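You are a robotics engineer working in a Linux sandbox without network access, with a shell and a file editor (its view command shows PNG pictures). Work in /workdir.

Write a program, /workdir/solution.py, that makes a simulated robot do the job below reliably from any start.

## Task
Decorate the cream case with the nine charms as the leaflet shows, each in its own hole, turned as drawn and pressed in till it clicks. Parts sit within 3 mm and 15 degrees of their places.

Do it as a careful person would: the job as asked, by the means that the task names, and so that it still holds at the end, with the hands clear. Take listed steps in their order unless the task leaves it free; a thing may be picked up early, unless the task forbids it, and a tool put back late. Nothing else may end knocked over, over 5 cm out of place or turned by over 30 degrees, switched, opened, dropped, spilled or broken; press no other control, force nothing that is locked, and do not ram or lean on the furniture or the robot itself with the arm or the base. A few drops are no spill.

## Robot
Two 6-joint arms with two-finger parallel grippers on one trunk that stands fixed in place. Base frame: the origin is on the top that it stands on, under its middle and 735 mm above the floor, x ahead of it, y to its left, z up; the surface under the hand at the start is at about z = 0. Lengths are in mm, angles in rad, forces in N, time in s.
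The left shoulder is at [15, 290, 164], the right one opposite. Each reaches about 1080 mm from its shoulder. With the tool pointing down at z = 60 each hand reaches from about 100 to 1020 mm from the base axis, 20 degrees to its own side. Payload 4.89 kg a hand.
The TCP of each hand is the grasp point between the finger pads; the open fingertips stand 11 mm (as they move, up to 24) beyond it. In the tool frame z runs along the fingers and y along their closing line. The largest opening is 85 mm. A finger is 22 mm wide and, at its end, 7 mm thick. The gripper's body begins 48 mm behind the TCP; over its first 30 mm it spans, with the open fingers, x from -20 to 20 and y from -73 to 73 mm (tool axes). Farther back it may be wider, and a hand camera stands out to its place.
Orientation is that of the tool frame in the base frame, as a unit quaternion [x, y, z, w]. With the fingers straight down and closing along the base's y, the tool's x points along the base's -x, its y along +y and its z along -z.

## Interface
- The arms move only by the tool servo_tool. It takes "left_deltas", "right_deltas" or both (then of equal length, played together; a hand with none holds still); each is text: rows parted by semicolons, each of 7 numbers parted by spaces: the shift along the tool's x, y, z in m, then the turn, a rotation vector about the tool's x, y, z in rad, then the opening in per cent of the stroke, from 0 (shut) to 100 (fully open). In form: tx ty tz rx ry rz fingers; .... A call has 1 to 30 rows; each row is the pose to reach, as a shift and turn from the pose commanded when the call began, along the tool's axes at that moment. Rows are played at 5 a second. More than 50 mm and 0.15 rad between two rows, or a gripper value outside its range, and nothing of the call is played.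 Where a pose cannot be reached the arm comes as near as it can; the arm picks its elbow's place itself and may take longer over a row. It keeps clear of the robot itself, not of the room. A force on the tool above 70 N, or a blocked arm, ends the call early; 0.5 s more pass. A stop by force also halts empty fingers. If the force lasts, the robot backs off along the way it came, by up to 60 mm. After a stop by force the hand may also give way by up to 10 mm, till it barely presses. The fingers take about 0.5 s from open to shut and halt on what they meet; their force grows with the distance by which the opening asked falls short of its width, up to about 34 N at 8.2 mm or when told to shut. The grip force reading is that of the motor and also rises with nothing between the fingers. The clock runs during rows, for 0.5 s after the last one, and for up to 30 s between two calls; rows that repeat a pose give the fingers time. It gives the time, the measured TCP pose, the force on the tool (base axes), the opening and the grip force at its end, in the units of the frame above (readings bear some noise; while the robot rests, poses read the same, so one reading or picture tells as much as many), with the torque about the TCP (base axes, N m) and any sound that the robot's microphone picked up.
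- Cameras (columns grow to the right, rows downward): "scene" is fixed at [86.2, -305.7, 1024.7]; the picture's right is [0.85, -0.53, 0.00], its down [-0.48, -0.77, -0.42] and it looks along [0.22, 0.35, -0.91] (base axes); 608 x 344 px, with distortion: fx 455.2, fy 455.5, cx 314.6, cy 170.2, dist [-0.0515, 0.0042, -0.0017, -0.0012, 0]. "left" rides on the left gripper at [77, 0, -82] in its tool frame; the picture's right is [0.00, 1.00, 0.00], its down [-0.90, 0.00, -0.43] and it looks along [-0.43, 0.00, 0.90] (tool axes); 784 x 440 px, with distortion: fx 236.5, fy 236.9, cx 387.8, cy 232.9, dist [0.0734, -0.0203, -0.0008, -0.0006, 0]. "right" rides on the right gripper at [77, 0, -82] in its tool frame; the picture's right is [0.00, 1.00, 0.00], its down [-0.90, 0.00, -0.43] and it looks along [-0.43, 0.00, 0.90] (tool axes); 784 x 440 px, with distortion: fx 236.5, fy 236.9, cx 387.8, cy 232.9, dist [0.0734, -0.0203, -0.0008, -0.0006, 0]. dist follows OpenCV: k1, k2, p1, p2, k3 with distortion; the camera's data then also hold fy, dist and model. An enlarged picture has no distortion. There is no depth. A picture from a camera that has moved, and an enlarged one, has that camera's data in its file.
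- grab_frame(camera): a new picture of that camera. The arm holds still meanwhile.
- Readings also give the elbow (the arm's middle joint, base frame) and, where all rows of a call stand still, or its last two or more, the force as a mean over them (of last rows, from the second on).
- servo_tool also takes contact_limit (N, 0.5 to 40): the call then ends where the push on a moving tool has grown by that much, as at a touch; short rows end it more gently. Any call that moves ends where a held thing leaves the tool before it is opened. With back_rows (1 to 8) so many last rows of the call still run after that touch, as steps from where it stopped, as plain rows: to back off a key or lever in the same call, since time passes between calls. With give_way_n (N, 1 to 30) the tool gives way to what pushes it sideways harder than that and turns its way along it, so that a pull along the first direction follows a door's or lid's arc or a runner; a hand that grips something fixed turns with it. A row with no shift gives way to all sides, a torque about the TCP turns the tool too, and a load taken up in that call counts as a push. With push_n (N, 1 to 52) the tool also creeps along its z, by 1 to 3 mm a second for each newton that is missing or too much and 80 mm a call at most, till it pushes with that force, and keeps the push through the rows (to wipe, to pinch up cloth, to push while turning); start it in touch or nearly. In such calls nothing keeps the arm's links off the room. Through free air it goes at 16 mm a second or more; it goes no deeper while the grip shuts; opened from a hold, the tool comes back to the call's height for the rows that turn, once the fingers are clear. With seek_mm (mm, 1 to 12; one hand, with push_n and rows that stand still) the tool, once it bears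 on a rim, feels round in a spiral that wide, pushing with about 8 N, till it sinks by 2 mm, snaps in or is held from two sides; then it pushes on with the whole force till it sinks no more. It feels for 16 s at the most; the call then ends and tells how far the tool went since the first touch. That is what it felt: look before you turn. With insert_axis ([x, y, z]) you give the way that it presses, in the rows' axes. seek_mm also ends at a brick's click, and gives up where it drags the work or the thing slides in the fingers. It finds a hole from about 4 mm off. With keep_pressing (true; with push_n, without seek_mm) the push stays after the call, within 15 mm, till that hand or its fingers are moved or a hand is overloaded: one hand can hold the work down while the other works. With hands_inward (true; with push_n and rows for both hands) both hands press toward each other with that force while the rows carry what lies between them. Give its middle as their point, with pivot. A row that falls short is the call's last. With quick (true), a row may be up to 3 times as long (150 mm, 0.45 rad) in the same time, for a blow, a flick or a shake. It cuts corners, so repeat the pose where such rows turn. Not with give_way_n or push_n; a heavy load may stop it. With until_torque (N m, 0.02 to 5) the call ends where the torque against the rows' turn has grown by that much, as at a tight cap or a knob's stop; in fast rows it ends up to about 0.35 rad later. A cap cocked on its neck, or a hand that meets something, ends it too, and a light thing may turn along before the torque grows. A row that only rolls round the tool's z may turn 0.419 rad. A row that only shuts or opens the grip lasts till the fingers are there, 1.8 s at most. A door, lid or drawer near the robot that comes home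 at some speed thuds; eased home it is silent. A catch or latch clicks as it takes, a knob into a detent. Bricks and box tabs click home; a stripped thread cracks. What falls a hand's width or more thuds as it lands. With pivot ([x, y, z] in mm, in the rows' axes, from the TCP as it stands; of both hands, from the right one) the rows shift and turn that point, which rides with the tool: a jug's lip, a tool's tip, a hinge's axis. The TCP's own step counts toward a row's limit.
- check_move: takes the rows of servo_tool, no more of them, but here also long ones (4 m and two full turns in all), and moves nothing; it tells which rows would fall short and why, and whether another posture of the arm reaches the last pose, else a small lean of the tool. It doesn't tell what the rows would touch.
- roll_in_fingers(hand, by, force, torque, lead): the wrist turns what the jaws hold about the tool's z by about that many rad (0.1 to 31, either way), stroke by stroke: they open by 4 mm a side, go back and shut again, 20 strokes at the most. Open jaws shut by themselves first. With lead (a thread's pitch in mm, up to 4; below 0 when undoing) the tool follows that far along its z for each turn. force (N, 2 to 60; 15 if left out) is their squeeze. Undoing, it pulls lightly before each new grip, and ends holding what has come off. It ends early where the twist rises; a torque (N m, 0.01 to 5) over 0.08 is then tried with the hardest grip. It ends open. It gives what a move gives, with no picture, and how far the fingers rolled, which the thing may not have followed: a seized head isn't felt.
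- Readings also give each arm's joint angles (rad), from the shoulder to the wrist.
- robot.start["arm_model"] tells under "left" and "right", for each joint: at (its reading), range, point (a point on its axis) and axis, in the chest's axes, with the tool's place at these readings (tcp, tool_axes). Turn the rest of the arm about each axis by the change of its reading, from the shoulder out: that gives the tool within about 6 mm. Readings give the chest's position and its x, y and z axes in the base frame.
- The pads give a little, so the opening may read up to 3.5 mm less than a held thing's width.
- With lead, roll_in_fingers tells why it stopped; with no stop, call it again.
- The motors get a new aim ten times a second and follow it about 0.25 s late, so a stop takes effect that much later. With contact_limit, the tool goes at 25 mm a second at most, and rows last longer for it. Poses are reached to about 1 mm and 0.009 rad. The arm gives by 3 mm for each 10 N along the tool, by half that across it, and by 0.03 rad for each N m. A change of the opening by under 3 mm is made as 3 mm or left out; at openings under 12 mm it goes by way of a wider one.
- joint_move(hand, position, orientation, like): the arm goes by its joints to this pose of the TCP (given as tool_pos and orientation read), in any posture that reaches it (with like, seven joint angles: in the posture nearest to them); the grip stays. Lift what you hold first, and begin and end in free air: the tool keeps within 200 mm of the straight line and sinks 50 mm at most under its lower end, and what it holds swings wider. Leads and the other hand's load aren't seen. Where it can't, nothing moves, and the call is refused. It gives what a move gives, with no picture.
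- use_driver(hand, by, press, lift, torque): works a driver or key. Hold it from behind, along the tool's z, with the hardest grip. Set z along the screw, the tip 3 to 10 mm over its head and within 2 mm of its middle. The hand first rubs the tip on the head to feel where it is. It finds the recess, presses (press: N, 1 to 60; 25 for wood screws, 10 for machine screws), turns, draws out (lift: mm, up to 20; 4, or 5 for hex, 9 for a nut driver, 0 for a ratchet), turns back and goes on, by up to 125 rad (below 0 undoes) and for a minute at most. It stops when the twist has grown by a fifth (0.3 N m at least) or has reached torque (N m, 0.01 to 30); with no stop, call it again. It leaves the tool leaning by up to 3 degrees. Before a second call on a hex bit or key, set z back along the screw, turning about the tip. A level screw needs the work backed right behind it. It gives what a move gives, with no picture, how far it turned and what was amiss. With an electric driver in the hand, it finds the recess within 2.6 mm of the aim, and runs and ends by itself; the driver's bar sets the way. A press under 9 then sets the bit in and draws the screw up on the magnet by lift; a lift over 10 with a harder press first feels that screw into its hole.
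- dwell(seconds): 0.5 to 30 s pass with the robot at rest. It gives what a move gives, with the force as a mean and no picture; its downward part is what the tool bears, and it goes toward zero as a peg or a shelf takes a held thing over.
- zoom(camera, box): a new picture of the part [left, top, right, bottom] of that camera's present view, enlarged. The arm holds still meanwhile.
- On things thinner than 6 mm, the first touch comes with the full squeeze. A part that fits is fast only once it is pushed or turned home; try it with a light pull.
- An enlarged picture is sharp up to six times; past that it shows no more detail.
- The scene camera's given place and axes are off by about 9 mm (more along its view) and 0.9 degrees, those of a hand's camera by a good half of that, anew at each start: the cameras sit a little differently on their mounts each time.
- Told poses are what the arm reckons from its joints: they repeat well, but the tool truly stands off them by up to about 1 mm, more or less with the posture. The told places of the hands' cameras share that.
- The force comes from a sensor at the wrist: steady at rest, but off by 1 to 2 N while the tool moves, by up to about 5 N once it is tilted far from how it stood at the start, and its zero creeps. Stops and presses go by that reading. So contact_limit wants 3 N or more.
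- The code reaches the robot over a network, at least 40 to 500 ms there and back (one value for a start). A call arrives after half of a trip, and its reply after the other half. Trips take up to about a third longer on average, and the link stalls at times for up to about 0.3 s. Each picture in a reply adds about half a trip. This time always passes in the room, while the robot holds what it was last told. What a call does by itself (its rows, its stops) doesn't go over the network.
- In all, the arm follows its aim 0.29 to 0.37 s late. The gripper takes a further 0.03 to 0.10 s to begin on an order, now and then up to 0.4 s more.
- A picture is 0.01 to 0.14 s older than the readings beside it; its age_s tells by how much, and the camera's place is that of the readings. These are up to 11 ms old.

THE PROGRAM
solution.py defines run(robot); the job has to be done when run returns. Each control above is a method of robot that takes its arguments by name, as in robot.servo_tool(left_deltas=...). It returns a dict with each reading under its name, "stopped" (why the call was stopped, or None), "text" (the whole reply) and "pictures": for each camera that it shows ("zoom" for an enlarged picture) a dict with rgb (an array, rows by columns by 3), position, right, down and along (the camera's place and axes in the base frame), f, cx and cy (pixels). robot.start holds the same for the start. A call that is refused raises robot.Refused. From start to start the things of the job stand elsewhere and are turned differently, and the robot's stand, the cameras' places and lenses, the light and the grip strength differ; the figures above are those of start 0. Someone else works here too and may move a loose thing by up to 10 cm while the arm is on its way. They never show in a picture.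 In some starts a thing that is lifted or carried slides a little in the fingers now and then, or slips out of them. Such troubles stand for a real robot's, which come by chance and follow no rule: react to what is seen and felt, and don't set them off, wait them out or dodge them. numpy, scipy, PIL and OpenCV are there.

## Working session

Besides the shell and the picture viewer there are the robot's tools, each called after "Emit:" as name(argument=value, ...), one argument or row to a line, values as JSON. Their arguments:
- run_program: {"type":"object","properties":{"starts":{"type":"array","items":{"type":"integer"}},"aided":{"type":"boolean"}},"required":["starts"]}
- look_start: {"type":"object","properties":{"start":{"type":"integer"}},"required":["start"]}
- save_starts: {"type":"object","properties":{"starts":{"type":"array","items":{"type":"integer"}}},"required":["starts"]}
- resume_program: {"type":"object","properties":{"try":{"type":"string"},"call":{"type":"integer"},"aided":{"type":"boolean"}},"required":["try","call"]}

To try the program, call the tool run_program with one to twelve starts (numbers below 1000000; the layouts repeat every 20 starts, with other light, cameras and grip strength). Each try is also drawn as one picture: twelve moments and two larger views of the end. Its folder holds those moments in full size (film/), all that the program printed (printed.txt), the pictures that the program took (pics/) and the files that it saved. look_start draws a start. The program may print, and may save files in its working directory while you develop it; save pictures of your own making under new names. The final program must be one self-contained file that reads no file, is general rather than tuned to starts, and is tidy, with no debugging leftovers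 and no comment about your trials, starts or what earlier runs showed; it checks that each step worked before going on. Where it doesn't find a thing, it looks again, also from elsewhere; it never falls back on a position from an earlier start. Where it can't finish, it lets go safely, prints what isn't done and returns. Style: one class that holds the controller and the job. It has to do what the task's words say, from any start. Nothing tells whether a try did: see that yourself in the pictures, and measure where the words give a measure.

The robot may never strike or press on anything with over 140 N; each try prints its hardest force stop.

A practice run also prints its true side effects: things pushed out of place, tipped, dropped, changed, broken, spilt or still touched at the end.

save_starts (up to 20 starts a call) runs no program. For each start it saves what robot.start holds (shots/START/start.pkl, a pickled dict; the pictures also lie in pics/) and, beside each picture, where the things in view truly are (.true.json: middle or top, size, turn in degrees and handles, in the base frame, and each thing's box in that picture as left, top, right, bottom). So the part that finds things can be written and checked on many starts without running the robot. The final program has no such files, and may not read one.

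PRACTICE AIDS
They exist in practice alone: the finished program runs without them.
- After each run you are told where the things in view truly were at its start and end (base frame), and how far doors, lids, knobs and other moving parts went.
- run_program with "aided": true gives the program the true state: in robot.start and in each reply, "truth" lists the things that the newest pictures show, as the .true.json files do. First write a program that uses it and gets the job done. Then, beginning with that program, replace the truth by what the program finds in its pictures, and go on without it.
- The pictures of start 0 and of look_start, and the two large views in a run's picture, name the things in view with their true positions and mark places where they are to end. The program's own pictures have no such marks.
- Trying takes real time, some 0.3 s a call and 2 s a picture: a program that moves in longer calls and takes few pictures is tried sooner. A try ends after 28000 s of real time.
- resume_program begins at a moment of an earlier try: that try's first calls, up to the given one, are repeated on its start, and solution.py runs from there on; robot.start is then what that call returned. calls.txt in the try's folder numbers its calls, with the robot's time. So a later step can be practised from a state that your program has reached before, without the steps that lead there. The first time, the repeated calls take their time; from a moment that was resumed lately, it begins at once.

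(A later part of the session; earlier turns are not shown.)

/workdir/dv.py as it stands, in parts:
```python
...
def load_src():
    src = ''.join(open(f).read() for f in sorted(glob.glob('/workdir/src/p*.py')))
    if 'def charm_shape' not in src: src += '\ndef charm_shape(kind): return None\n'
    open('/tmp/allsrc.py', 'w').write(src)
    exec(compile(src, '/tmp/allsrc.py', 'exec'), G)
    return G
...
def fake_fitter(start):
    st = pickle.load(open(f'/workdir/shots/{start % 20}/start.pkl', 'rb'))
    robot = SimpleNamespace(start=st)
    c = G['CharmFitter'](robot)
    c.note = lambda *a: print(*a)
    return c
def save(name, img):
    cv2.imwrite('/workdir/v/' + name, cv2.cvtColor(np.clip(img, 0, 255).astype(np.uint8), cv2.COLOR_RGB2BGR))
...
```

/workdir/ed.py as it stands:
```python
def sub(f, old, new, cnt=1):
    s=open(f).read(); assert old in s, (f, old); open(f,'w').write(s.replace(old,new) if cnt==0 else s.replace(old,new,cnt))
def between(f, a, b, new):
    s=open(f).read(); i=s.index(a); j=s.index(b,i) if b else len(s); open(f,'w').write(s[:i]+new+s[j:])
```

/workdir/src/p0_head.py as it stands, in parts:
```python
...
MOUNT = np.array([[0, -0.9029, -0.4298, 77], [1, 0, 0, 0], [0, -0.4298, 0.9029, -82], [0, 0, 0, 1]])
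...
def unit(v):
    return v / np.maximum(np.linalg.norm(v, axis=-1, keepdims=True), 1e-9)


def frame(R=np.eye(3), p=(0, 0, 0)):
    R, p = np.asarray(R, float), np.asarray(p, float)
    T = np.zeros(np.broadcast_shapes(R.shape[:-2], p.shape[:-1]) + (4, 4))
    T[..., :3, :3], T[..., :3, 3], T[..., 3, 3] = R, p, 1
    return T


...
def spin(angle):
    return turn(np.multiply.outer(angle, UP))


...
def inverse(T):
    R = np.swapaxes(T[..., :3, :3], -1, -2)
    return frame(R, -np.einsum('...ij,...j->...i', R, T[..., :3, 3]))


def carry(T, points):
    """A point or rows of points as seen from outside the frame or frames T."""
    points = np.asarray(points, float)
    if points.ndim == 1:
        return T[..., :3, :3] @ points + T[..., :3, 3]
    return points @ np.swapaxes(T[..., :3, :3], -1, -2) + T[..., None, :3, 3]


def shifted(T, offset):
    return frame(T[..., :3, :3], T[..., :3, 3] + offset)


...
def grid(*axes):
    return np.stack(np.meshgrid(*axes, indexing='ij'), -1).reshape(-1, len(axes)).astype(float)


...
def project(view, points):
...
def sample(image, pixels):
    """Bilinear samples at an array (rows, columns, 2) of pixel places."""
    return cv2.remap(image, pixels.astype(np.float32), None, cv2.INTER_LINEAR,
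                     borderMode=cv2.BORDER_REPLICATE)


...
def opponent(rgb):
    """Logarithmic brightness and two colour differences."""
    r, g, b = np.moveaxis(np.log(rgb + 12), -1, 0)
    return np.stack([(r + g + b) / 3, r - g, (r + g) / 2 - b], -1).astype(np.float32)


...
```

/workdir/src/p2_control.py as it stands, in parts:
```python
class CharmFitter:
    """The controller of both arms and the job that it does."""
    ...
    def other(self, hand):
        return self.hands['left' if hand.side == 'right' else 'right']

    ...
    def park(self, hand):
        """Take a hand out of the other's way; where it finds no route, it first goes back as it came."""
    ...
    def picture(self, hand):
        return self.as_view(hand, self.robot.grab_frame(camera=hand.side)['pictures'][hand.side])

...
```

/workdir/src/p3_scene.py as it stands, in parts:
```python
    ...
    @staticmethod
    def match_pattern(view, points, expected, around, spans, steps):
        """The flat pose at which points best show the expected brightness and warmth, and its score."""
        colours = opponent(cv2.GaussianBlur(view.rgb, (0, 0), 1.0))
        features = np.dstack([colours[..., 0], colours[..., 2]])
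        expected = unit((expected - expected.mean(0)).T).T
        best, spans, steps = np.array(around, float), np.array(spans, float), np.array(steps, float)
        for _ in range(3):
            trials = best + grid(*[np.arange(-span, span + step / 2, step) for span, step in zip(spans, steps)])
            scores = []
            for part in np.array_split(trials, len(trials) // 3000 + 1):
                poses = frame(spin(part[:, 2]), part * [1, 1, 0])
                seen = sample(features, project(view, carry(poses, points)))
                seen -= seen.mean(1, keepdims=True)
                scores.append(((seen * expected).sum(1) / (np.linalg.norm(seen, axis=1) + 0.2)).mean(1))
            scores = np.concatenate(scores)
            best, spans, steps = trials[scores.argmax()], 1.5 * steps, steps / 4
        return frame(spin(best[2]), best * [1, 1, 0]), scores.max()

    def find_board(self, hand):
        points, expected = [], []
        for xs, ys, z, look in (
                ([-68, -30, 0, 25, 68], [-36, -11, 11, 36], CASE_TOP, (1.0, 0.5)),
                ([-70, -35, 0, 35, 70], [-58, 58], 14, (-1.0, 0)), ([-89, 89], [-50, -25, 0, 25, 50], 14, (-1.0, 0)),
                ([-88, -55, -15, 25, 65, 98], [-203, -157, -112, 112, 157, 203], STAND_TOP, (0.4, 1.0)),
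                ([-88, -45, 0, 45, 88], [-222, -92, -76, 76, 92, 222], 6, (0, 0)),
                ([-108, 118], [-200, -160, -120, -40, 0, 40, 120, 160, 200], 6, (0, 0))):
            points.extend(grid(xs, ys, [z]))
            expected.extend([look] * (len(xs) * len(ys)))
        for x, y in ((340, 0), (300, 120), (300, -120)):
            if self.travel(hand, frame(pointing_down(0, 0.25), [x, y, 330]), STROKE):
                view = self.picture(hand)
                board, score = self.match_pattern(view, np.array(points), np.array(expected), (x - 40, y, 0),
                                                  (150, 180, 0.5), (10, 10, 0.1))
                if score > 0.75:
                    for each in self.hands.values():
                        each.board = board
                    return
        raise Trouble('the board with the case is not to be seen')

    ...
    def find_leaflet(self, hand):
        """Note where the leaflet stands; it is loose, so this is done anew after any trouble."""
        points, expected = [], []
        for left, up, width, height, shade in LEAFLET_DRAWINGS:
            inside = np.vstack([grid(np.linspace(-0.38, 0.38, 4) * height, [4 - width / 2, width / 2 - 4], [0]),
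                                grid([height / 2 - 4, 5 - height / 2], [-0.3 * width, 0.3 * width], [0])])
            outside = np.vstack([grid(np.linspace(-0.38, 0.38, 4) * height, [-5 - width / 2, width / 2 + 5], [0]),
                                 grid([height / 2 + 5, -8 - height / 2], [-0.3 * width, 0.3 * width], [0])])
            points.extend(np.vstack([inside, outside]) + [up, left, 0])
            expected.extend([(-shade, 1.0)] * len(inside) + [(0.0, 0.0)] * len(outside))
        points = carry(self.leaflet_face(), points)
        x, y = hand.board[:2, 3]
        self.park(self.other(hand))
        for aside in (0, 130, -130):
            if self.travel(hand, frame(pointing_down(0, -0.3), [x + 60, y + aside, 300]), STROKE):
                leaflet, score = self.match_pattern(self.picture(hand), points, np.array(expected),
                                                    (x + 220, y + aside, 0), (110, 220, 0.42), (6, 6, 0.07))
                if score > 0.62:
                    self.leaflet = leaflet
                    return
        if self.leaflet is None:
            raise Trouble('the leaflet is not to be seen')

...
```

Emit:
run_program(
  starts=[7340,51921,88002,240463,613784,905125],
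  aided=false,
)

```text
start 7340: the program ran to its end; ended at 687 s after 582 calls; force stops 0; side effects: none; picture: runs/037_start7340/film.png
truly, at the start (base frame, mm): red heart charm middle [269.0, -222.0, 12.0], turned 148.0 degrees; yellow star charm middle [282.0, 242.0, 12.0], turned 9.0 degrees; pink flower charm middle [209.0, 171.0, 12.0], turned -147.0 degrees; green clover charm middle [404.0, 223.0, 14.0], turned 154.0 degrees; blue raindrop charm middle [336.0, -214.0, 12.0], turned 176.0 degrees; purple diamond charm middle [413.0, 261.0, 12.0], turned -107.0 degrees; black arrow charm middle [451.0, -161.0, 14.0], turned 54.0 degrees; orange sun charm middle [240.0, 264.0, 12.0], turned 103.0 degrees; teal hexagon charm middle [215.0, -19.0, 12.0], turned 46.0 degrees; charm case leaflet middle [642.0, -65.0, 133.0], turned -84.0 degrees; charm stand middle [345.0, 162.0, 12.0], turned -90.0 degrees; charm stand middle [345.0, -152.0, 12.0], turned -90.0 degrees; cream charm case middle [340.0, 5.0, 25.0], turned -90.0 degrees; steel case form middle [340.0, 5.0, 17.0], turned -90.0 degrees; charm case board middle [340.0, 5.0, 3.0], turned -90.0 degrees
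truly, at the end (base frame, mm): red heart charm middle [373.0, 27.0, 34.0], turned -89.0 degrees; yellow star charm middle [374.0, -17.0, 34.0], turned -90.0 degrees; pink flower charm middle [354.0, 5.0, 34.0], turned 153.0 degrees; green clover charm middle [335.0, 27.0, 34.0], turned 87.0 degrees; blue raindrop charm middle [336.0, -17.0, 34.0], turned -94.0 degrees; purple diamond charm middle [316.0, 5.0, 34.0], turned -89.0 degrees; black arrow charm middle [298.0, 27.0, 34.0], turned -90.0 degrees; orange sun charm middle [297.0, -17.0, 34.0], turned 179.0 degrees; teal hexagon charm middle [280.0, 5.0, 34.0], turned 90.0 degrees; charm stand middle [345.0, 162.0, 12.0], turned -90.0 degrees; charm stand middle [345.0, -153.0, 12.0], turned -90.0 degrees
Setback with the raindrop charm: it slipped out of the fingers.
All nine charms are pressed in.

start 51921: the program ran to its end; ended at 641 s after 452 calls; force stops 0; side effects: none; picture: runs/037_start51921/film.png
truly, at the start (base frame, mm): red heart charm middle [458.0, -139.0, 12.0], turned -89.0 degrees; yellow star charm middle [219.0, -81.0, 12.0], turned -177.0 degrees; pink flower charm middle [218.0, -202.0, 12.0], turned -48.0 degrees; green clover charm middle [355.0, 255.0, 12.0], turned 100.0 degrees; blue raindrop charm middle [394.0, -229.0, 12.0], turned -164.0 degrees; purple diamond charm middle [222.0, 228.0, 12.0], turned -69.0 degrees; black arrow charm middle [276.0, -269.0, 6.0], turned 43.0 degrees; orange sun charm middle [206.0, 151.0, 12.0], turned -34.0 degrees; teal hexagon charm middle [233.0, 99.0, 12.0], turned -32.0 degrees; charm case leaflet middle [637.0, -70.0, 133.0], turned -89.0 degrees; cream charm case middle [340.0, 5.0, 25.0], turned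 -90.0 degrees; steel case form middle [340.0, 5.0, 17.0], turned -90.0 degrees; charm stand middle [345.0, 163.0, 12.0], turned -90.0 degrees; charm case board middle [340.0, 5.0, 3.0], turned -90.0 degrees; charm stand middle [345.0, -152.0, 12.0], turned -90.0 degrees
truly, at the end (base frame, mm): red heart charm middle [373.0, 27.0, 34.0], turned -89.0 degrees; yellow star charm middle [373.0, -18.0, 34.0], turned -163.0 degrees; pink flower charm middle [354.0, 5.0, 34.0], turned -33.0 degrees; green clover charm middle [335.0, 27.0, 34.0], turned -1.0 degrees; blue raindrop charm middle [336.0, -17.0, 34.0], turned -91.0 degrees; purple diamond charm middle [316.0, 5.0, 34.0], turned -89.0 degrees; black arrow charm middle [298.0, 27.0, 34.0], turned -90.0 degrees; orange sun charm middle [297.0, -17.0, 34.0], turned -62.0 degrees; teal hexagon charm middle [280.0, 5.0, 34.0], turned 31.0 degrees; charm stand middle [345.0, -152.0, 12.0], turned -90.0 degrees; charm stand middle [345.0, 163.0, 12.0], turned -90.0 degrees
All nine charms are pressed in.

start 88002: the program ran to its end; ended at 27 s after 18 calls; force stops 0; side effects: none; picture: runs/037_start88002/film.png
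truly, at the start (base frame, mm): red heart charm middle [418.0, -133.0, 12.0], turned -147.0 degrees; yellow star charm middle [170.0, 59.0, 12.0], turned -15.0 degrees; pink flower charm middle [116.0, -122.0, 6.0], turned -85.0 degrees; green clover charm middle [192.0, 243.0, 12.0], turned 93.0 degrees; blue raindrop charm middle [419.0, -174.0, 12.0], turned 100.0 degrees; purple diamond charm middle [406.0, 250.0, 12.0], turned 37.0 degrees; orange sun charm middle [362.0, 303.0, 6.0], turned 78.0 degrees; teal hexagon charm middle [283.0, 247.0, 12.0], turned -116.0 degrees; charm case leaflet middle [558.0, 59.0, 133.0], turned -86.0 degrees; cream charm case middle [290.0, 5.0, 25.0], turned -90.0 degrees; steel case form middle [290.0, 5.0, 17.0], turned -90.0 degrees; charm case board middle [290.0, 5.0, 3.0], turned -90.0 degrees; charm stand middle [295.0, 162.0, 12.0], turned -90.0 degrees; charm stand middle [295.0, -153.0, 12.0], turned -90.0 degrees
truly, at the end (base frame, mm): red heart charm middle [418.0, -133.0, 12.0], turned -147.0 degrees; yellow star charm middle [170.0, 59.0, 12.0], turned -15.0 degrees; pink flower charm middle [116.0, -122.0, 6.0], turned -85.0 degrees; green clover charm middle [192.0, 243.0, 12.0], turned 93.0 degrees; blue raindrop charm middle [419.0, -174.0, 12.0], turned 100.0 degrees; purple diamond charm middle [406.0, 250.0, 12.0], turned 37.0 degrees; black arrow charm middle [276.0, -249.0, 12.0], turned 40.0 degrees; orange sun charm middle [362.0, 303.0, 6.0], turned 78.0 degrees; teal hexagon charm middle [283.0, 247.0, 12.0], turned -116.0 degrees; charm stand middle [295.0, -153.0, 12.0], turned -90.0 degrees; charm stand middle [295.0, 162.0, 12.0], turned -90.0 degrees; cream charm case middle [290.0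, 5.0, 25.0], turned -90.0 degrees; steel case form middle [290.0, 5.0, 17.0], turned -90.0 degrees; charm case board middle [290.0, 5.0, 3.0], turned -90.0 degrees
Stopped: the leaflet is not to be seen.
Not pressed in: heart, star, flower, clover, raindrop, diamond, arrow, sun, hexagon.

start 240463: the program ran to its end; ended at 649 s after 550 calls; force stops 0; side effects: none; picture: runs/037_start240463/film.png
truly, at the start (base frame, mm): red heart charm middle [404.0, -238.0, 12.0], turned -67.0 degrees; yellow star charm middle [257.0, 270.0, 6.0], turned -178.0 degrees; pink flower charm middle [227.0, 155.0, 12.0], turned 106.0 degrees; green clover charm middle [387.0, 252.0, 12.0], turned 165.0 degrees; blue raindrop charm middle [491.0, -49.0, 6.0], turned -54.0 degrees; purple diamond charm middle [425.0, 130.0, 20.0], turned -30.0 degrees; black arrow charm middle [360.0, -297.0, 6.0], turned 76.0 degrees; orange sun charm middle [250.0, 225.0, 12.0], turned 178.0 degrees; teal hexagon charm middle [352.0, 252.0, 12.0], turned 28.0 degrees; charm case leaflet middle [615.0, 52.0, 133.0], turned -91.0 degrees; charm stand middle [345.0, 163.0, 12.0], turned -90.0 degrees; cream charm case middle [340.0, 5.0, 25.0], turned -90.0 degrees; steel case form middle [340.0, 5.0, 17.0], turned -90.0 degrees; charm stand middle [345.0, -152.0, 12.0], turned -90.0 degrees
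truly, at the end (base frame, mm): red heart charm middle [374.0, 27.0, 34.0], turned -90.0 degrees; yellow star charm middle [374.0, -18.0, 34.0], turned -162.0 degrees; pink flower charm middle [355.0, 5.0, 34.0], turned -150.0 degrees; green clover charm middle [336.0, 27.0, 34.0], turned -86.0 degrees; blue raindrop charm middle [337.0, -17.0, 34.0], turned -89.0 degrees; purple diamond charm middle [317.0, 5.0, 34.0], turned 90.0 degrees; black arrow charm middle [298.0, 27.0, 34.0], turned -92.0 degrees; orange sun charm middle [298.0, -17.0, 34.0], turned -30.0 degrees; teal hexagon charm middle [281.0, 5.0, 34.0], turned 31.0 degrees; charm stand middle [345.0, -152.0, 12.0], turned -90.0 degrees; charm stand middle [345.0, 163.0, 12.0], turned -90.0 degrees
All nine charms are pressed in.

start 613784: the program ran to its end; ended at 801 s after 499 calls; force stops 0; side effects: none; picture: runs/037_start613784/film.png
truly, at the start (base frame, mm): red heart charm middle [273.0, -217.0, 6.0], turned -48.0 degrees; yellow star charm middle [235.0, 286.0, 12.0], turned -119.0 degrees; pink flower charm middle [156.0, 110.0, 12.0], turned 171.0 degrees; blue raindrop charm middle [433.0, -128.0, 5.0], turned 16.0 degrees; black arrow charm middle [414.0, -95.0, 12.0], turned -9.0 degrees; orange sun charm middle [322.0, 297.0, 12.0], turned -18.0 degrees; teal hexagon charm middle [272.0, 149.0, 12.0], turned 105.0 degrees; charm case leaflet middle [581.0, 48.0, 133.0], turned -88.0 degrees; cream charm case middle [290.0, 55.0, 25.0], turned -90.0 degrees; steel case form middle [290.0, 55.0, 17.0], turned -90.0 degrees; charm stand middle [295.0, 213.0, 12.0], turned -90.0 degrees; charm case board middle [290.0, 55.0, 3.0], turned -90.0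 degrees; charm stand middle [295.0, -102.0, 12.0], turned -90.0 degrees
truly, at the end (base frame, mm): red heart charm middle [323.0, 77.0, 34.0], turned -91.0 degrees; yellow star charm middle [322.0, 33.0, 34.0], turned 126.0 degrees; pink flower charm middle [304.0, 55.0, 34.0], turned 152.0 degrees; green clover charm middle [285.0, 77.0, 34.0], turned 177.0 degrees; blue raindrop charm middle [286.0, 33.0, 34.0], turned -90.0 degrees; purple diamond charm middle [266.0, 55.0, 34.0], turned 91.0 degrees; black arrow charm middle [248.0, 77.0, 34.0], turned -92.0 degrees; orange sun charm middle [247.0, 33.0, 34.0], turned -149.0 degrees; teal hexagon charm middle [230.0, 55.0, 34.0], turned 90.0 degrees; charm stand middle [295.0, -102.0, 12.0], turned -90.0 degrees; charm stand middle [295.0, 213.0, 12.0], turned -90.0 degrees
All nine charms are pressed in.

start 905125: the program ran to its end; ended at 597 s after 495 calls; force stops 0; side effects: none; picture: runs/037_start905125/film.png
truly, at the start (base frame, mm): red heart charm middle [493.0, -177.0, 5.0], turned 87.0 degrees; yellow star charm middle [338.0, 245.0, 12.0], turned 167.0 degrees; pink flower charm middle [249.0, -211.0, 14.0], turned -158.0 degrees; green clover charm middle [457.0, 240.0, 12.0], turned 66.0 degrees; blue raindrop charm middle [360.0, -245.0, 12.0], turned -145.0 degrees; purple diamond charm middle [212.0, 51.0, 12.0], turned -137.0 degrees; black arrow charm middle [401.0, -245.0, 12.0], turned 165.0 degrees; orange sun charm middle [195.0, 108.0, 6.0], turned -160.0 degrees; teal hexagon charm middle [230.0, 209.0, 12.0], turned 24.0 degrees; charm case leaflet middle [642.0, 45.0, 133.0], turned -84.0 degrees; cream charm case middle [340.0, 5.0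, 25.0], turned -90.0 degrees; steel case form middle [340.0, 5.0, 17.0], turned -90.0 degrees; charm case board middle [340.0, 5.0, 3.0], turned -90.0 degrees; charm stand middle [345.0, -152.0, 12.0], turned -90.0 degrees; charm stand middle [345.0, 163.0, 12.0], turned -90.0 degrees
truly, at the end (base frame, mm): red heart charm middle [374.0, 27.0, 34.0], turned -90.0 degrees; yellow star charm middle [374.0, -16.0, 34.0], turned -17.0 degrees; pink flower charm middle [355.0, 5.0, 34.0], turned 91.0 degrees; green clover charm middle [336.0, 27.0, 34.0], turned 90.0 degrees; blue raindrop charm middle [337.0, -17.0, 34.0], turned -87.0 degrees; purple diamond charm middle [317.0, 5.0, 34.0], turned -91.0 degrees; black arrow charm middle [298.0, 27.0, 34.0], turned -91.0 degrees; orange sun charm middle [298.0, -17.0, 34.0], turned -90.0 degrees; teal hexagon charm middle [281.0, 5.0, 34.0], turned 150.0 degrees; charm stand middle [345.0, 163.0, 12.0], turned -90.0 degrees; charm stand middle [345.0, -152.0, 12.0], turned -90.0 degrees
All nine charms are pressed in.
```

```bash
cd /workdir; ls runs/036_start116/pics | head -30 | tr '\n' ' '; echo; ls runs/036_start116/pics | tail -6
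```

```text
000_left.json 000_left.png 000_right.json 000_right.png 000_scene.json 000_scene.png 009_left.json 009_left.png 012_left.json 012_left.png 016_zoom.json 016_zoom.png 020_zoom.json 020_zoom.png 023_zoom.json 023_zoom.png 027_zoom.json 027_zoom.png 030_zoom.json 030_zoom.png 034_zoom.json 034_zoom.png 038_zoom.json 038_zoom.png 042_zoom.json 042_zoom.png 049_zoom.json 049_zoom.png 054_left.json 054_left.png 
735_zoom.json
735_zoom.png
736_zoom.json
736_zoom.png
737_zoom.json
737_zoom.png
```

```bash
cd /workdir; cat runs/037_start88002/calls.txt | tr '\n' ';'; echo; ls runs/037_start88002/pics; python -c "
from PIL import Image; import glob
fs=sorted(glob.glob('runs/037_start88002/pics/*_left.png'))[1:]
im=Image.new('RGB',(784*2,440*2))
for i,f in enumerate(fs[:4]): im.paste(Image.open(f),(784*(i%2),440*(i//2)))
im.save('v/l88002.png')"
```

```text
1 6.6 s servo_tool;2 8.9 s servo_tool;3 9.2 s check_move;4 10.7 s servo_tool;5 11.1 s check_move;6 12.6 s servo_tool;7 12.9 s grab_frame;8 13.7 s check_move;9 15.9 s servo_tool;10 16.2 s grab_frame;11 16.9 s check_move;12 18.6 s servo_tool;13 18.9 s grab_frame;14 19.7 s check_move;15 22.0 s servo_tool;16 22.4 s grab_frame;17 23.1 s check_move;18 26.8 s servo_tool;
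000_left.json
000_left.png
000_right.json
000_right.png
000_scene.json
000_scene.png
009_left.json
009_left.png
012_left.json
012_left.png
016_left.json
016_left.png
019_left.json
019_left.png
```

View /workdir/v/l88002.png

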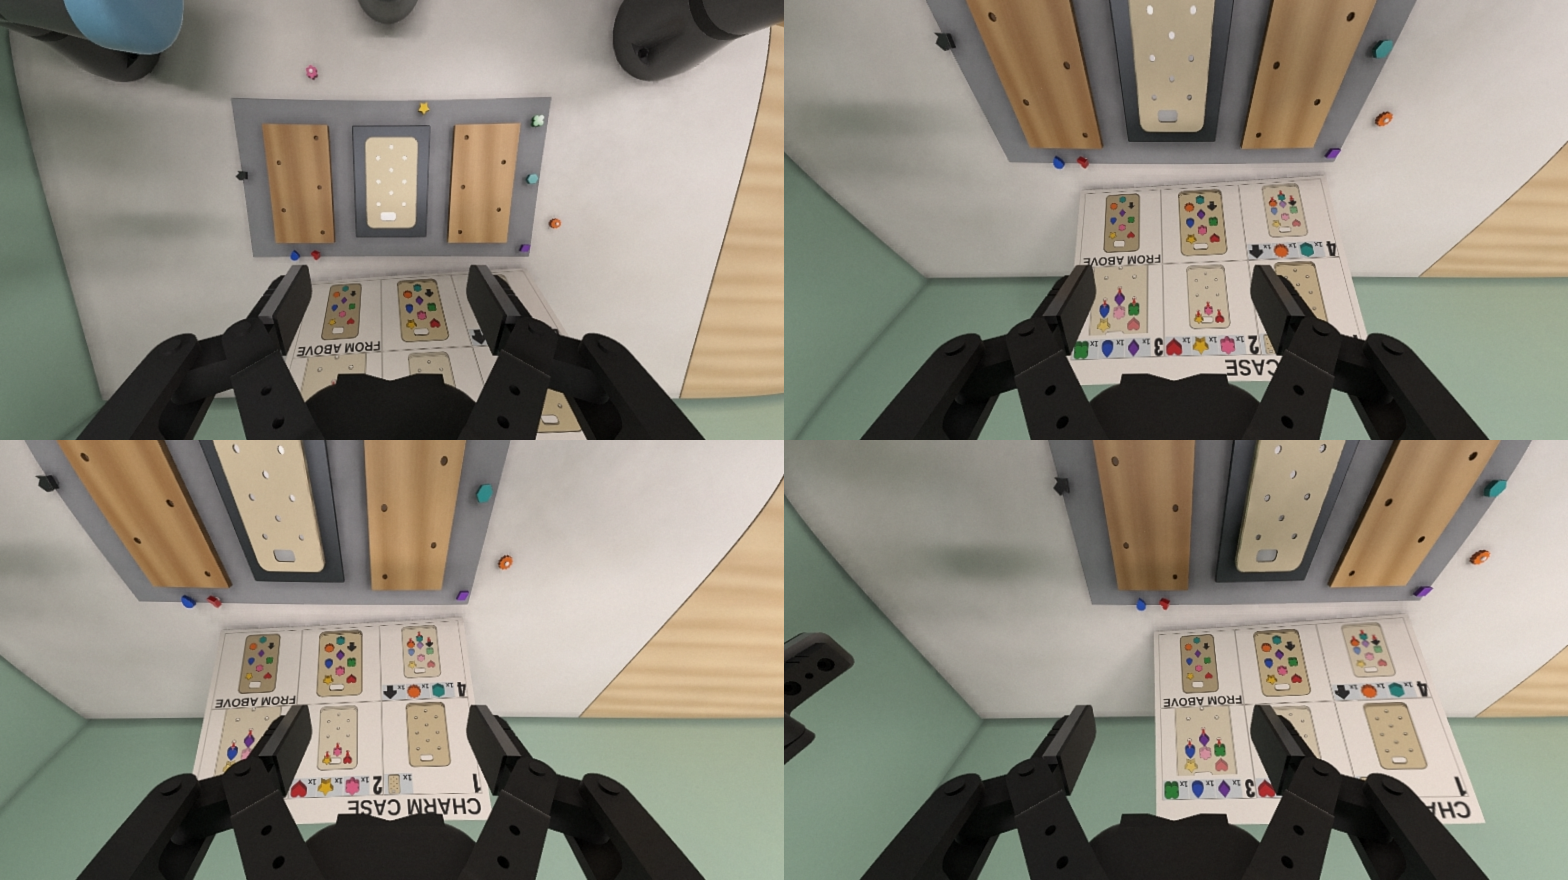

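```bash
cd /workdir; cat runs/037_start88002/pics/012_left.json; echo; cat runs/037_start88002/pics/000_left.json; echo; cat dv.py | head -40; ls runs | tr '\n' ' ' | cut -c1-3000
```

```text
{"position": [247.2, 5.8, 355.5], "right": [-0.0005, 1.0, 0.0013], "down": [0.7363, -0.0005, 0.6766], "along": [0.6766, 0.0012, -0.7363], "f": 236.5, "cx": 387.8, "cy": 232.9, "fy": 236.9, "dist": [0.0734, -0.0203, -0.0008, -0.0006, 0], "model": "radial", "age_s": 0.114}
{"position": [483.0, 49.6, 349.1], "right": [-0.0009, 1.0, 0.0011], "down": [0.9027, 0.0003, 0.4302], "along": [0.4302, 0.0015, -0.9027], "f": 236.5, "cx": 387.8, "cy": 232.9, "fy": 236.9, "dist": [0.0734, -0.0203, -0.0008, -0.0006, 0], "model": "radial", "age_s": 0.125}
# offline helpers
import pickle, glob, json, sys, time, numpy as np, cv2
from types import SimpleNamespace
G = {}
def load_src():
    src = ''.join(open(f).read() for f in sorted(glob.glob('/workdir/src/p*.py')))
    if 'def charm_shape' not in src: src += '\ndef charm_shape(kind): return None\n'
    open('/tmp/allsrc.py', 'w').write(src)
    exec(compile(src, '/tmp/allsrc.py', 'exec'), G)
    return G
def load_run(folder):
    S, T, H, leaflet = pickle.load(open(folder + '/shots.pkl', 'rb'))
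    views = []
    for d in S:
        v = SimpleNamespace(**d); v.rgb = d['rgb'].astype(np.float32); views.append(v)
    return views, T, H, leaflet
def fake_fitter(start):
    st = pickle.load(open(f'/workdir/shots/{start % 20}/start.pkl', 'rb'))
    robot = SimpleNamespace(start=st)
    c = G['CharmFitter'](robot)
    c.note = lambda *a: print(*a)
    return c
def save(name, img):
    cv2.imwrite('/workdir/v/' + name, cv2.cvtColor(np.clip(img, 0, 255).astype(np.uint8), cv2.COLOR_RGB2BGR))
FULL = ['006_start0','007_start1','009_start2','007_start3','009_start4','009_start5','009_start6','009_start7','007_start8','009_start9','009_start10','008_start11','010_start12','010_start13','010_start14','010_start15','010_start16','011_start17','008_start18','010_start19']
def as_view(d):
    v = SimpleNamespace(**d); v.rgb = d['rgb'].astype(np.float32); return v
def overlay(shape, pose, near, size=260):
    g = G; im = np.ascontiguousarray(np.clip(near.rgb, 0, 255)); im = cv2.resize(im, None, fx=2, fy=2)
    if pose is not None:
        eye = near.pose[:3, 3]
        e = shape.eyes.query(g['unit'](pose[:3, :3].T @ (eye - g['carry'](pose, g['MIDDLE']))))[1]
        P, Tn, L, O = [c[e] for c in shape.edges]
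        for p, l, o in zip(g['close_pixels'](near, g['carry'](pose, P)), L, O):
            if l > 0: cv2.circle(im, (int(2*p[1]+1), int(2*p[0]+1)), 3, (0, 255, 0) if o else (0, 255, 255), -1)
        for p in g['close_pixels'](near, g['carry'](pose, shape.peg[:12])): cv2.circle(im, (int(2*p[1]+1), int(2*p[0]+1)), 2, (255, 0, 255), -1)
    return cv2.resize(im[100:-100, 100:-100], (size, size), interpolation=cv2.INTER_AREA)
def truth_error(shape, pose, t):
    g = G
    lo, hi = shape.outline.min(0), shape.outline.max(0)
002_start0 003_start1 003_start3 004_start1 005_start1 006_start0 007_start1 007_start10 007_start2 007_start3 007_start4 007_start5 007_start6 007_start7 007_start8 007_start9 008_start11 008_start12 008_start13 008_start14 008_start15 008_start16 008_start17 008_start18 008_start19 009_start10 009_start2 009_start4 009_start5 009_start6 009_start7 009_start9 010_start12 010_start13 010_start14 010_start15 010_start16 010_start17 010_start19 011_start17 012_start17 013_start15 014_start0 015_start0 016_start0 017_start0 018_start0 018_start12 018_start5 019_start5 020_start5 021_start0 022_start1 022_start2 022_start3 022_start4 022_start6 022_start7 023_start10 023_start11 023_start13 023_start14 023_start8 023_start9 024_start11 024_start15 024_start16 024_start17 024_start18 024_start19 025_start11 025_start12 025_start15 025_start16 026_start32 026_start35 027_start12 028_start12 029_start20 029_start21 029_start22 029_start23 029_start24 029_start25 030_start26 030_start27 030_start28 030_start29 030_start30 030_start31 031_start33 031_start34 031_start36 031_start37 031_start38 031_start39 031_start48 032_start33 033_start2 033_start33 034_start100 034_start101 034_start102 034_start103 034_start104 034_start105 035_start106 035_start107 035_start108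 035_start109 035_start110 035_start111 035_start112 036_start113 036_start114 036_start115 036_start116 036_start117 036_start118 036_start119 037_start240463 037_start51921 037_start613784 037_start7340 037_start88002 037_start905125 
```

```bash
cd /workdir; export OMP_NUM_THREADS=1 OPENBLAS_NUM_THREADS=1; cat > t50.py <<'EOF'
import dv, glob, json, numpy as np, cv2, sys, time
from types import SimpleNamespace
g=dv.load_src(); globals().update({k:v for k,v in g.items() if not k.startswith('__')})
np.set_printoptions(suppress=True,precision=2,linewidth=200)
def load(f):
    j=json.load(open(f[:-3]+'json')); rgb=cv2.imread(f)[...,::-1].astype(np.float32)
    pose=frame(Rotation.from_matrix(np.array([j['right'],j['down'],j['along']]).T).as_matrix(),j['position'])
    return SimpleNamespace(rgb=np.ascontiguousarray(rgb),pose=pose,tool=pose@inverse(MOUNT),fx=j['f'],fy=j.get('fy',j['f']),cx=j['cx'],cy=j['cy'],dist=j.get('dist'),opening=85)
class Stop(Exception): pass
def stub(view):
    c=dv.fake_fitter(0) if not hasattr(stub,'c') else stub.c; stub.c=c
    c.travel=lambda *a:True; c.park=lambda *a:None; c.picture=lambda h:view; c.leaflet=None
    def mp(*a):
        c.args=a; c.res=CharmFitter.match_pattern(*a); raise Stop
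    c.match_pattern=mp
    return c
def board_of(view):
    c=stub(view)
    try: c.find_board(c.hands['left'])
    except Stop: pass
    return c.res
def leaflet_of(view,board,aside=0):
    c=stub(view); c.hands['left'].board=shifted(board,[0,aside,0])
    try: c.find_leaflet(c.hands['left'])
    except Stop: pass
    return c.res
def xy(T): return np.r_[T[:2,3],np.degrees(np.arctan2(T[1,0],T[0,0]))]
if __name__=='__main__':
  seen=set()
  for r in sorted(glob.glob('runs/0[23]*'))[::-1]:
    s=r.split('start')[1]
    fs=sorted(glob.glob(r+'/pics/*_left.png'))[1:]
    if s in seen or len(fs)<3: continue
    seen.add(s)
    b,sb=board_of(load(fs[0])); l,sl=leaflet_of(load(fs[1]),b)
    print(s, xy(b), round(sb,2), xy(l), round(sl,2),flush=True)
    if s=='88002':
        for f,a in zip(fs[2:],(130,-130)):
            l,sl=leaflet_of(load(f),b,a); print('    ',xy(l),round(sl,2))
EOF
python t50.py
```

```text
905125 [343.75   0.    -0.  ] 0.81 [552.75  33.5    4.76] 0.77
88002 [284.38   5.62  -0.  ] 0.79 [452.88  54.88   3.01] 0.55
     [447.25  58.12   5.77] 0.55
     [452.12  49.38   2.76] 0.56
7340 [353.75  10.     0.36] 0.75 [557.88 -75.     3.51] 0.61
613784 [282.5   57.5   -1.07] 0.82 [473.88  43.     1.75] 0.77
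51921 [338.12   1.88   0.36] 0.81 [540.75 -75.25   1.5 ] 0.77
240463 [335.62  -1.25  -0.  ] 0.79 [515.38  48.38  -1.5 ] 0.75
119 [328.75   5.62  -0.  ] 0.76 [506.25 -86.5    3.01] 0.75
118 [248.12 -37.5   -0.  ] 0.81 [435.75  49.25   3.01] 0.76
117 [238.75 -48.12   0.72] 0.79 [421.5   57.38  -0.75] 0.75
116 [238.12 -51.25   1.43] 0.8 [433.25   4.75  -8.27] 0.76
115 [333.75   6.25   0.36] 0.79 [511.25 -76.88   3.26] 0.76
114 [243.75  -0.62  -0.  ] 0.81 [420.12 -67.25  -6.02] 0.73
113 [236.88   3.12  -0.72] 0.82 [408.75  61.75   1.  ] 0.77
112 [285.62  53.75  -0.36] 0.82 [465.38 -16.62   6.02] 0.77
111 [327.5    8.12  -0.  ] 0.79 [512.12 130.5   -3.51] 0.74
110 [241.25 -43.75  -0.36] 0.79 [ 406.75 -107.38   -0.5 ] 0.66
109 [238.75   5.62   0.36] 0.81 [432.38 -89.5    7.52] 0.7
108 [286.88   3.75  -1.07] 0.82 [470.38 -62.5    1.  ] 0.72
107 [286.88  55.62  -0.72] 0.83 [472.25  41.12  -3.01] 0.76
106 [341.25   3.12  -0.  ] 0.79 [517.25 117.62   5.01] 0.76
105 [334.38   8.12  -0.  ] 0.8 [540.38  38.62   5.01] 0.74
104 [287.5   56.25  -1.07] 0.83 [482.25  44.75   1.5 ] 0.77
103 [342.5    5.62  -0.  ] 0.76 [512.12  54.88  -0.5 ] 0.71
102 [282.5    2.5   -0.36] 0.8 [453.25  50.62   3.51] 0.66
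101 [343.12   6.88  -0.36] 0.78 [536.38 -72.88   0.5 ] 0.74
100 [334.38   1.25   0.72] 0.78 [543.   -80.38   5.26] 0.76
33 [231.88   8.75  -0.  ] 0.77 [402.25  67.75   2.51] 0.72
2 [285.62   8.75  -0.  ] 0.79 [453.    55.     4.26] 0.74
48 [282.5   13.75  -1.43] 0.8 [464.88 -55.5    1.25] 0.76
39 [337.5    1.25   0.36] 0.8 [515.   -88.25   3.01] 0.76
38 [238.12 -47.5   -0.36] 0.81 [426.88  38.12   2.26] 0.76
37 [243.12 -45.62   0.36] 0.79 [428.5   59.12  -1.  ] 0.76
36 [233.12 -51.25   0.72] 0.79 [432.38   5.12  -8.02] 0.76
34 [243.12   1.25  -0.72] 0.82 [421.   -65.38  -6.02] 0.76
31 [333.75   0.62  -0.36] 0.78 [520.25 123.    -3.26] 0.77
30 [250.   -45.     0.72] 0.79 [ 418.12 -111.25   -0.25] 0.75
29 [230.     0.62   0.36] 0.75 [423.25 -94.88   7.27] 0.66
28 [289.38   7.5   -0.36] 0.81 [473.62 -58.38   2.01] 0.74
27 [286.25  51.25  -0.  ] 0.82 [473.12  37.5   -2.51] 0.77
26 [330.62  10.62   0.36] 0.78 [514.5  123.62   5.01] 0.77
25 [337.5    4.38   0.36] 0.81 [545.    35.62   5.51] 0.77
24 [293.75  54.38  -0.36] 0.83 [490.75  44.     2.26] 0.77
23 [332.5    5.    -0.36] 0.77 [513.38  54.62  -2.26] 0.75
22 [287.5    8.12  -0.  ] 0.79 [452.62  54.75   4.01] 0.75
21 [347.5   -1.25  -0.  ] 0.77 [546.38 -81.38   0.  ] 0.67
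20 [335.   12.5  -0. ] 0.76 [542.12 -68.     5.77] 0.74
12 [293.75  50.     0.36] 0.82 [475.75 -18.5    6.52] 0.77
35 [350.62   3.12  -0.  ] 0.77 [521.38 -83.     1.25] 0.64
32 [284.38  55.    -0.36] 0.82 [462.62 -15.38   6.27] 0.77
16 [236.25 -46.25   0.36] 0.78 [435.5    9.75  -7.52] 0.76
15 [346.25   8.12  -0.36] 0.78 [514.   -75.38   2.26] 0.74
11 [336.88   9.38  -0.  ] 0.8 [523.38 133.25  -3.01] 0.77
19 [340.62   3.75  -0.  ] 0.79 [520.   -85.75   3.01] 0.76
18 [240.62 -47.5   -1.07] 0.81 [432.    42.62   2.51] 0.77
17 [241.88 -46.88   0.36] 0.8 [427.25  57.12  -2.01] 0.75
9 [240.62   8.12  -1.79] 0.8 [429.38 -86.25   7.52] 0.76
8 [288.12   5.62  -1.07] 0.8 [472.38 -63.25   2.01] 0.77
14 [236.25  11.88  -0.36] 0.83 [412.25 -51.75  -6.27] 0.76
13 [238.12   0.62  -0.36] 0.82 [410.    58.88   1.25] 0.76
10 [235.62 -49.38   1.43] 0.8 [ 401.5  -112.25    0.75] 0.76
7 [286.25  54.38   0.36] 0.82 [476.12  34.25  -1.5 ] 0.77
6 [341.88   3.75  -0.  ] 0.79 [516.   117.12   5.51] 0.76
4 [288.75  60.62  -0.72] 0.83 [484.25  46.5    1.75] 0.77
3 [347.5    1.25  -1.07] 0.78 [521.25  50.12  -0.75] 0.74
1 [335.     6.25  -0.  ] 0.78 [536.5  -69.38   1.25] 0.77
0 [339.38   0.62  -0.36] 0.81 [546.12 -79.5    4.76] 0.77
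```

```bash
cd /workdir; export OMP_NUM_THREADS=1 OPENBLAS_NUM_THREADS=1; cat > t51.py <<'EOF'
from t50 import *
import t50
def scores(view,points,expected,trials):
    colours = opponent(cv2.GaussianBlur(view.rgb, (0, 0), 1.0)); features = np.dstack([colours[..., 0], colours[..., 2]])
    expected = unit((expected - expected.mean(0)).T).T; out=[]
    for part in np.array_split(trials, len(trials) // 3000 + 1):
        seen = sample(features, project(view, carry(frame(spin(part[:, 3]), part[:, :3]), points))); seen -= seen.mean(1, keepdims=True)
        out.append(((seen * expected).sum(1) / (np.linalg.norm(seen, axis=1) + 0.2)))
    return np.concatenate(out)
def analyse(tag):
    c=stub.c; view,points,expected,around,spans,steps=c.args; T,s=c.res; b=xy(T); b=np.array([b[0],b[1],0,np.radians(b[2])])
    tr=b+grid(np.arange(-14,15,2),np.arange(-6,7,1.5),np.arange(-18,19,3),np.arange(-3,4)*0.01); S=scores(view,points,expected,tr); k=S.mean(1).argmax()
    co=np.array([around[0],around[1],0,0])+grid(np.arange(-spans[0],spans[0]+1,steps[0]),np.arange(-spans[1],spans[1]+1,steps[1]),[0],np.arange(-spans[2],spans[2]+.01,steps[2]))
    C=scores(view,points,expected,co).mean(1); far=np.linalg.norm(co[:,:2]-b[:2],axis=1)>35
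    return f'{tag} {s:.2f} -> {S[k].mean():.2f} {S[k]} d {(tr[k]-b)[:3]} coarse {C[~far].max():.2f} wrong {C[far].max():.2f}'
for s in '88002 7340 110 102 29 21 35 109 103 20 119 104 107 24 113 0 1'.split():
    r=sorted(glob.glob(f'runs/0[23]*_start{s}'))[-1]; fs=sorted(glob.glob(r+'/pics/*_left.png'))[1:]
    b,sb=board_of(load(fs[0])); A=analyse('B'); l,sl=leaflet_of(load(fs[1]),b); print(s.rjust(6),A,'|',analyse('L'),flush=True)
EOF
python t51.py
```

```text
 88002 B 0.79 -> 0.82 [0.75 0.9 ] d [-2.  0. -9.] coarse 0.69 wrong 0.46 | L 0.55 -> 0.76 [0.82 0.71] d [ 10.   -1.5 -15. ] coarse 0.50 wrong 0.37
  7340 B 0.75 -> 0.80 [0.71 0.9 ] d [-8.   1.5 15. ] coarse 0.75 wrong 0.48 | L 0.61 -> 0.77 [0.83 0.71] d [-14.   6.  15.] coarse 0.59 wrong 0.35
   110 B 0.79 -> 0.80 [0.7  0.89] d [ 0.  0. -3.] coarse 0.76 wrong 0.40 | L 0.66 -> 0.75 [0.79 0.71] d [  8.  -3. -12.] coarse 0.65 wrong 0.38
   102 B 0.80 -> 0.80 [0.7 0.9] d [ 0.  0. -3.] coarse 0.77 wrong 0.49 | L 0.66 -> 0.76 [0.81 0.71] d [  8.    1.5 -12. ] coarse 0.58 wrong 0.35
    29 B 0.75 -> 0.82 [0.74 0.89] d [ 4.   1.5 15. ] coarse 0.75 wrong 0.44 | L 0.66 -> 0.76 [0.82 0.71] d [-10.    4.5  12. ] coarse 0.62 wrong 0.37
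    21 B 0.77 -> 0.80 [0.69 0.9 ] d [-8.  -1.5 15. ] coarse 0.76 wrong 0.47 | L 0.67 -> 0.77 [0.83 0.7 ] d [-10.    4.5  12. ] coarse 0.64 wrong 0.39
    35 B 0.77 -> 0.81 [0.73 0.9 ] d [-10.    1.5  15. ] coarse 0.75 wrong 0.45 | L 0.64 -> 0.76 [0.8  0.71] d [-10.    4.5  12. ] coarse 0.59 wrong 0.35
   109 B 0.81 -> 0.82 [0.75 0.88] d [2. 0. 6.] coarse 0.77 wrong 0.47 | L 0.70 -> 0.76 [0.82 0.7 ] d [-8.  3.  9.] coarse 0.64 wrong 0.37
   103 B 0.76 -> 0.79 [0.7  0.89] d [-8.  0. 18.] coarse 0.72 wrong 0.44 | L 0.71 -> 0.77 [0.83 0.71] d [-2.   1.5  9. ] coarse 0.68 wrong 0.34
    20 B 0.76 -> 0.78 [0.67 0.89] d [ 0.  0. -6.] coarse 0.74 wrong 0.50 | L 0.74 -> 0.76 [0.83 0.7 ] d [ 6.  -1.5 -6. ] coarse 0.68 wrong 0.36
   119 B 0.76 -> 0.77 [0.64 0.9 ] d [ 0.  -1.5  6. ] coarse 0.74 wrong 0.45 | L 0.75 -> 0.76 [0.81 0.7 ] d [ 2.  -1.5 -3. ] coarse 0.74 wrong 0.35
   104 B 0.83 -> 0.84 [0.78 0.9 ] d [ 0.  -1.5  3. ] coarse 0.81 wrong 0.50 | L 0.77 -> 0.77 [0.83 0.71] d [0. 0. 0.] coarse 0.74 wrong 0.33
   107 B 0.83 -> 0.83 [0.76 0.9 ] d [ 2.   4.5 -6. ] coarse 0.81 wrong 0.47 | L 0.76 -> 0.76 [0.83 0.7 ] d [ 6.  -1.5 -6. ] coarse 0.70 wrong 0.35
    24 B 0.83 -> 0.83 [0.76 0.9 ] d [0. 0. 0.] coarse 0.78 wrong 0.52 | L 0.77 -> 0.77 [0.83 0.71] d [0. 0. 0.] coarse 0.72 wrong 0.34
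   113 B 0.82 -> 0.82 [0.73 0.9 ] d [0. 0. 0.] coarse 0.79 wrong 0.48 | L 0.77 -> 0.77 [0.83 0.71] d [0. 0. 0.] coarse 0.73 wrong 0.34
     0 B 0.81 -> 0.81 [0.71 0.9 ] d [0. 0. 0.] coarse 0.80 wrong 0.47 | L 0.77 -> 0.77 [0.84 0.71] d [0. 0. 0.] coarse 0.72 wrong 0.37
     1 B 0.78 -> 0.78 [0.66 0.9 ] d [0. 0. 3.] coarse 0.76 wrong 0.48 | L 0.77 -> 0.77 [0.83 0.71] d [0. 0. 0.] coarse 0.73 wrong 0.38
```

```bash
cd /workdir; export OMP_NUM_THREADS=1 OPENBLAS_NUM_THREADS=1; cat > e.py <<'EOF'
from ed import *
p3='src/p3_scene.py'
between(p3,"    def match_pattern(view,","    def find_board(",'''    def match_pattern(view, points, expected, around, spans, steps):
        """The flat pose at which points best show the expected brightness and warmth, and its score.
        The search is over x, y, z and yaw; z takes up the error of a camera that is not calibrated."""
        colours = opponent(cv2.GaussianBlur(view.rgb, (0, 0), 1.0))
        features = np.dstack([colours[..., 0], colours[..., 2]])
        expected = unit((expected - expected.mean(0)).T).T
        best, spans, steps = np.array([*around, 0, 0], float), np.array(spans, float), np.array(steps, float)
        for _ in range(3):
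            trials = best + grid(*[np.arange(-span, span + step / 2, step) for span, step in zip(spans, steps)])
            scores = []
            for part in np.array_split(trials, len(trials) // 3000 + 1):
                seen = sample(features, project(view, carry(frame(spin(part[:, 3]), part[:, :3]), points)))
                seen -= seen.mean(1, keepdims=True)
                scores.append(((seen * expected).sum(1) / (np.linalg.norm(seen, axis=1) + 0.2)).mean(1))
            scores = np.concatenate(scores)
            best, spans, steps = trials[scores.argmax()], np.minimum(1.5 * steps, spans), steps / 4
        return frame(spin(best[3]), [*best[:2], 0]), scores.max()

''')
sub(p3,'''np.array(expected), (x - 40, y, 0),
                                                  (150, 180, 0.5), (10, 10, 0.1))
                if score > 0.75:''','''np.array(expected), (x - 40, y),
                                                  (150, 180, 15, 0.5), (10, 10, 15, 0.1))
                if score > 0.65:''')
sub(p3,'''                leaflet, score = self.match_pattern(self.picture(hand), points, np.array(expected),
                                                    (x + 220, y + aside, 0), (110, 220, 0.42), (6, 6, 0.07))
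                if score > 0.62:''','''                leaflet, score = self.match_pattern(self.picture(hand), points, np.array(expected),
                                                    (x + 220, y + aside), (110, 220, doubt, 0.42), (6, 6, 15, 0.07))
                if score > 0.58:''')
sub(p3,'''        x, y = hand.board[:2, 3]
        self.park(self.other(hand))
''','''        x, y = hand.board[:2, 3]
        doubt = 15 if hand.mount is MOUNT else 0
        self.park(self.other(hand))
''')
EOF
cat ed.py; PYTHONPATH=. python e.py; sed -n 1,24p src/p3_scene.py; time python t50.py > /tmp/t50.txt; awk '{print $1,$(NF-0)}' /tmp/t50.txt | head -0; python - <<'EOF'
import re
L=[l for l in open('/tmp/t50.txt') if not l.startswith(' ')]
B=[float(re.findall(r'\] (\d\.\d+)',l)[0]) for l in L]; F=[float(re.findall(r'\] (\d\.\d+)',l)[1]) for l in L]
print(len(L),min(B),max(B),min(F),max(F)); print(''.join(open('/tmp/t50.txt').readlines()[:8]))
EOF
```

```text
def sub(f, old, new, cnt=1):
    s=open(f).read(); assert old in s, (f, old); open(f,'w').write(s.replace(old,new) if cnt==0 else s.replace(old,new,cnt))
def between(f, a, b, new):
    s=open(f).read(); i=s.index(a); j=s.index(b,i) if b else len(s); open(f,'w').write(s[:i]+new+s[j:])

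    # ---------------------------------------------------------------- board and leaflet

    @staticmethod
    def match_pattern(view, points, expected, around, spans, steps):
        """The flat pose at which points best show the expected brightness and warmth, and its score.
        The search is over x, y, z and yaw; z takes up the error of a camera that is not calibrated."""
        colours = opponent(cv2.GaussianBlur(view.rgb, (0, 0), 1.0))
        features = np.dstack([colours[..., 0], colours[..., 2]])
        expected = unit((expected - expected.mean(0)).T).T
        best, spans, steps = np.array([*around, 0, 0], float), np.array(spans, float), np.array(steps, float)
        for _ in range(3):
            trials = best + grid(*[np.arange(-span, span + step / 2, step) for span, step in zip(spans, steps)])
            scores = []
            for part in np.array_split(trials, len(trials) // 3000 + 1):
                seen = sample(features, project(view, carry(frame(spin(part[:, 3]), part[:, :3]), points)))
                seen -= seen.mean(1, keepdims=True)
                scores.append(((seen * expected).sum(1) / (np.linalg.norm(seen, axis=1) + 0.2)).mean(1))
            scores = np.concatenate(scores)
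            best, spans, steps = trials[scores.argmax()], np.minimum(1.5 * steps, spans), steps / 4
        return frame(spin(best[3]), [*best[:2], 0]), scores.max()

    def find_board(self, hand):
        points, expected = [], []
66 0.77 0.84 0.75 0.78
905125 [343.75   1.88  -0.36] 0.81 [552.    33.5    4.76] 0.77
88002 [283.12   5.    -0.36] 0.82 [463.25  53.5    3.51] 0.76
     [463.62  53.38   3.51] 0.76
     [462.12  53.25   3.51] 0.76
7340 [345.    11.88  -0.  ] 0.8 [543.12 -69.     5.26] 0.77
613784 [281.88  53.75  -1.07] 0.83 [472.12  43.     1.75] 0.78
51921 [338.12   0.62   0.36] 0.81 [539.62 -74.62   1.5 ] 0.77
240463 [335.62   0.62  -0.36] 0.79 [519.5   48.38  -1.25] 0.77

real	2m1.483s
user	1m55.323s
sys	0m10.168s
```

```bash
cd /workdir; ls runs/037_start7340/pics | grep png | head -44 | tr '\n' ' '; cat runs/037_start7340/pics/016_zoom.json
```

```text
000_left.png 000_right.png 000_scene.png 008_left.png 012_left.png 015_left.png 019_zoom.png 022_zoom.png 026_zoom.png 029_zoom.png 033_zoom.png 036_zoom.png 040_zoom.png 043_zoom.png 047_left.png 050_zoom.png 054_left.png 057_left.png 060_left.png 064_left.png 070_zoom.png 073_zoom.png 076_zoom.png 080_zoom.png 083_zoom.png 087_zoom.png 090_zoom.png 094_zoom.png 098_right.png 101_right.png 104_right.png 108_right.png 114_zoom.png 118_zoom.png 121_zoom.png 127_zoom.png 136_zoom.png 144_zoom.png 154_zoom.png 157_zoom.png 160_zoom.png 164_zoom.png 171_zoom.png 180_zoom.png cat: runs/037_start7340/pics/016_zoom.json: No such file or directory
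```

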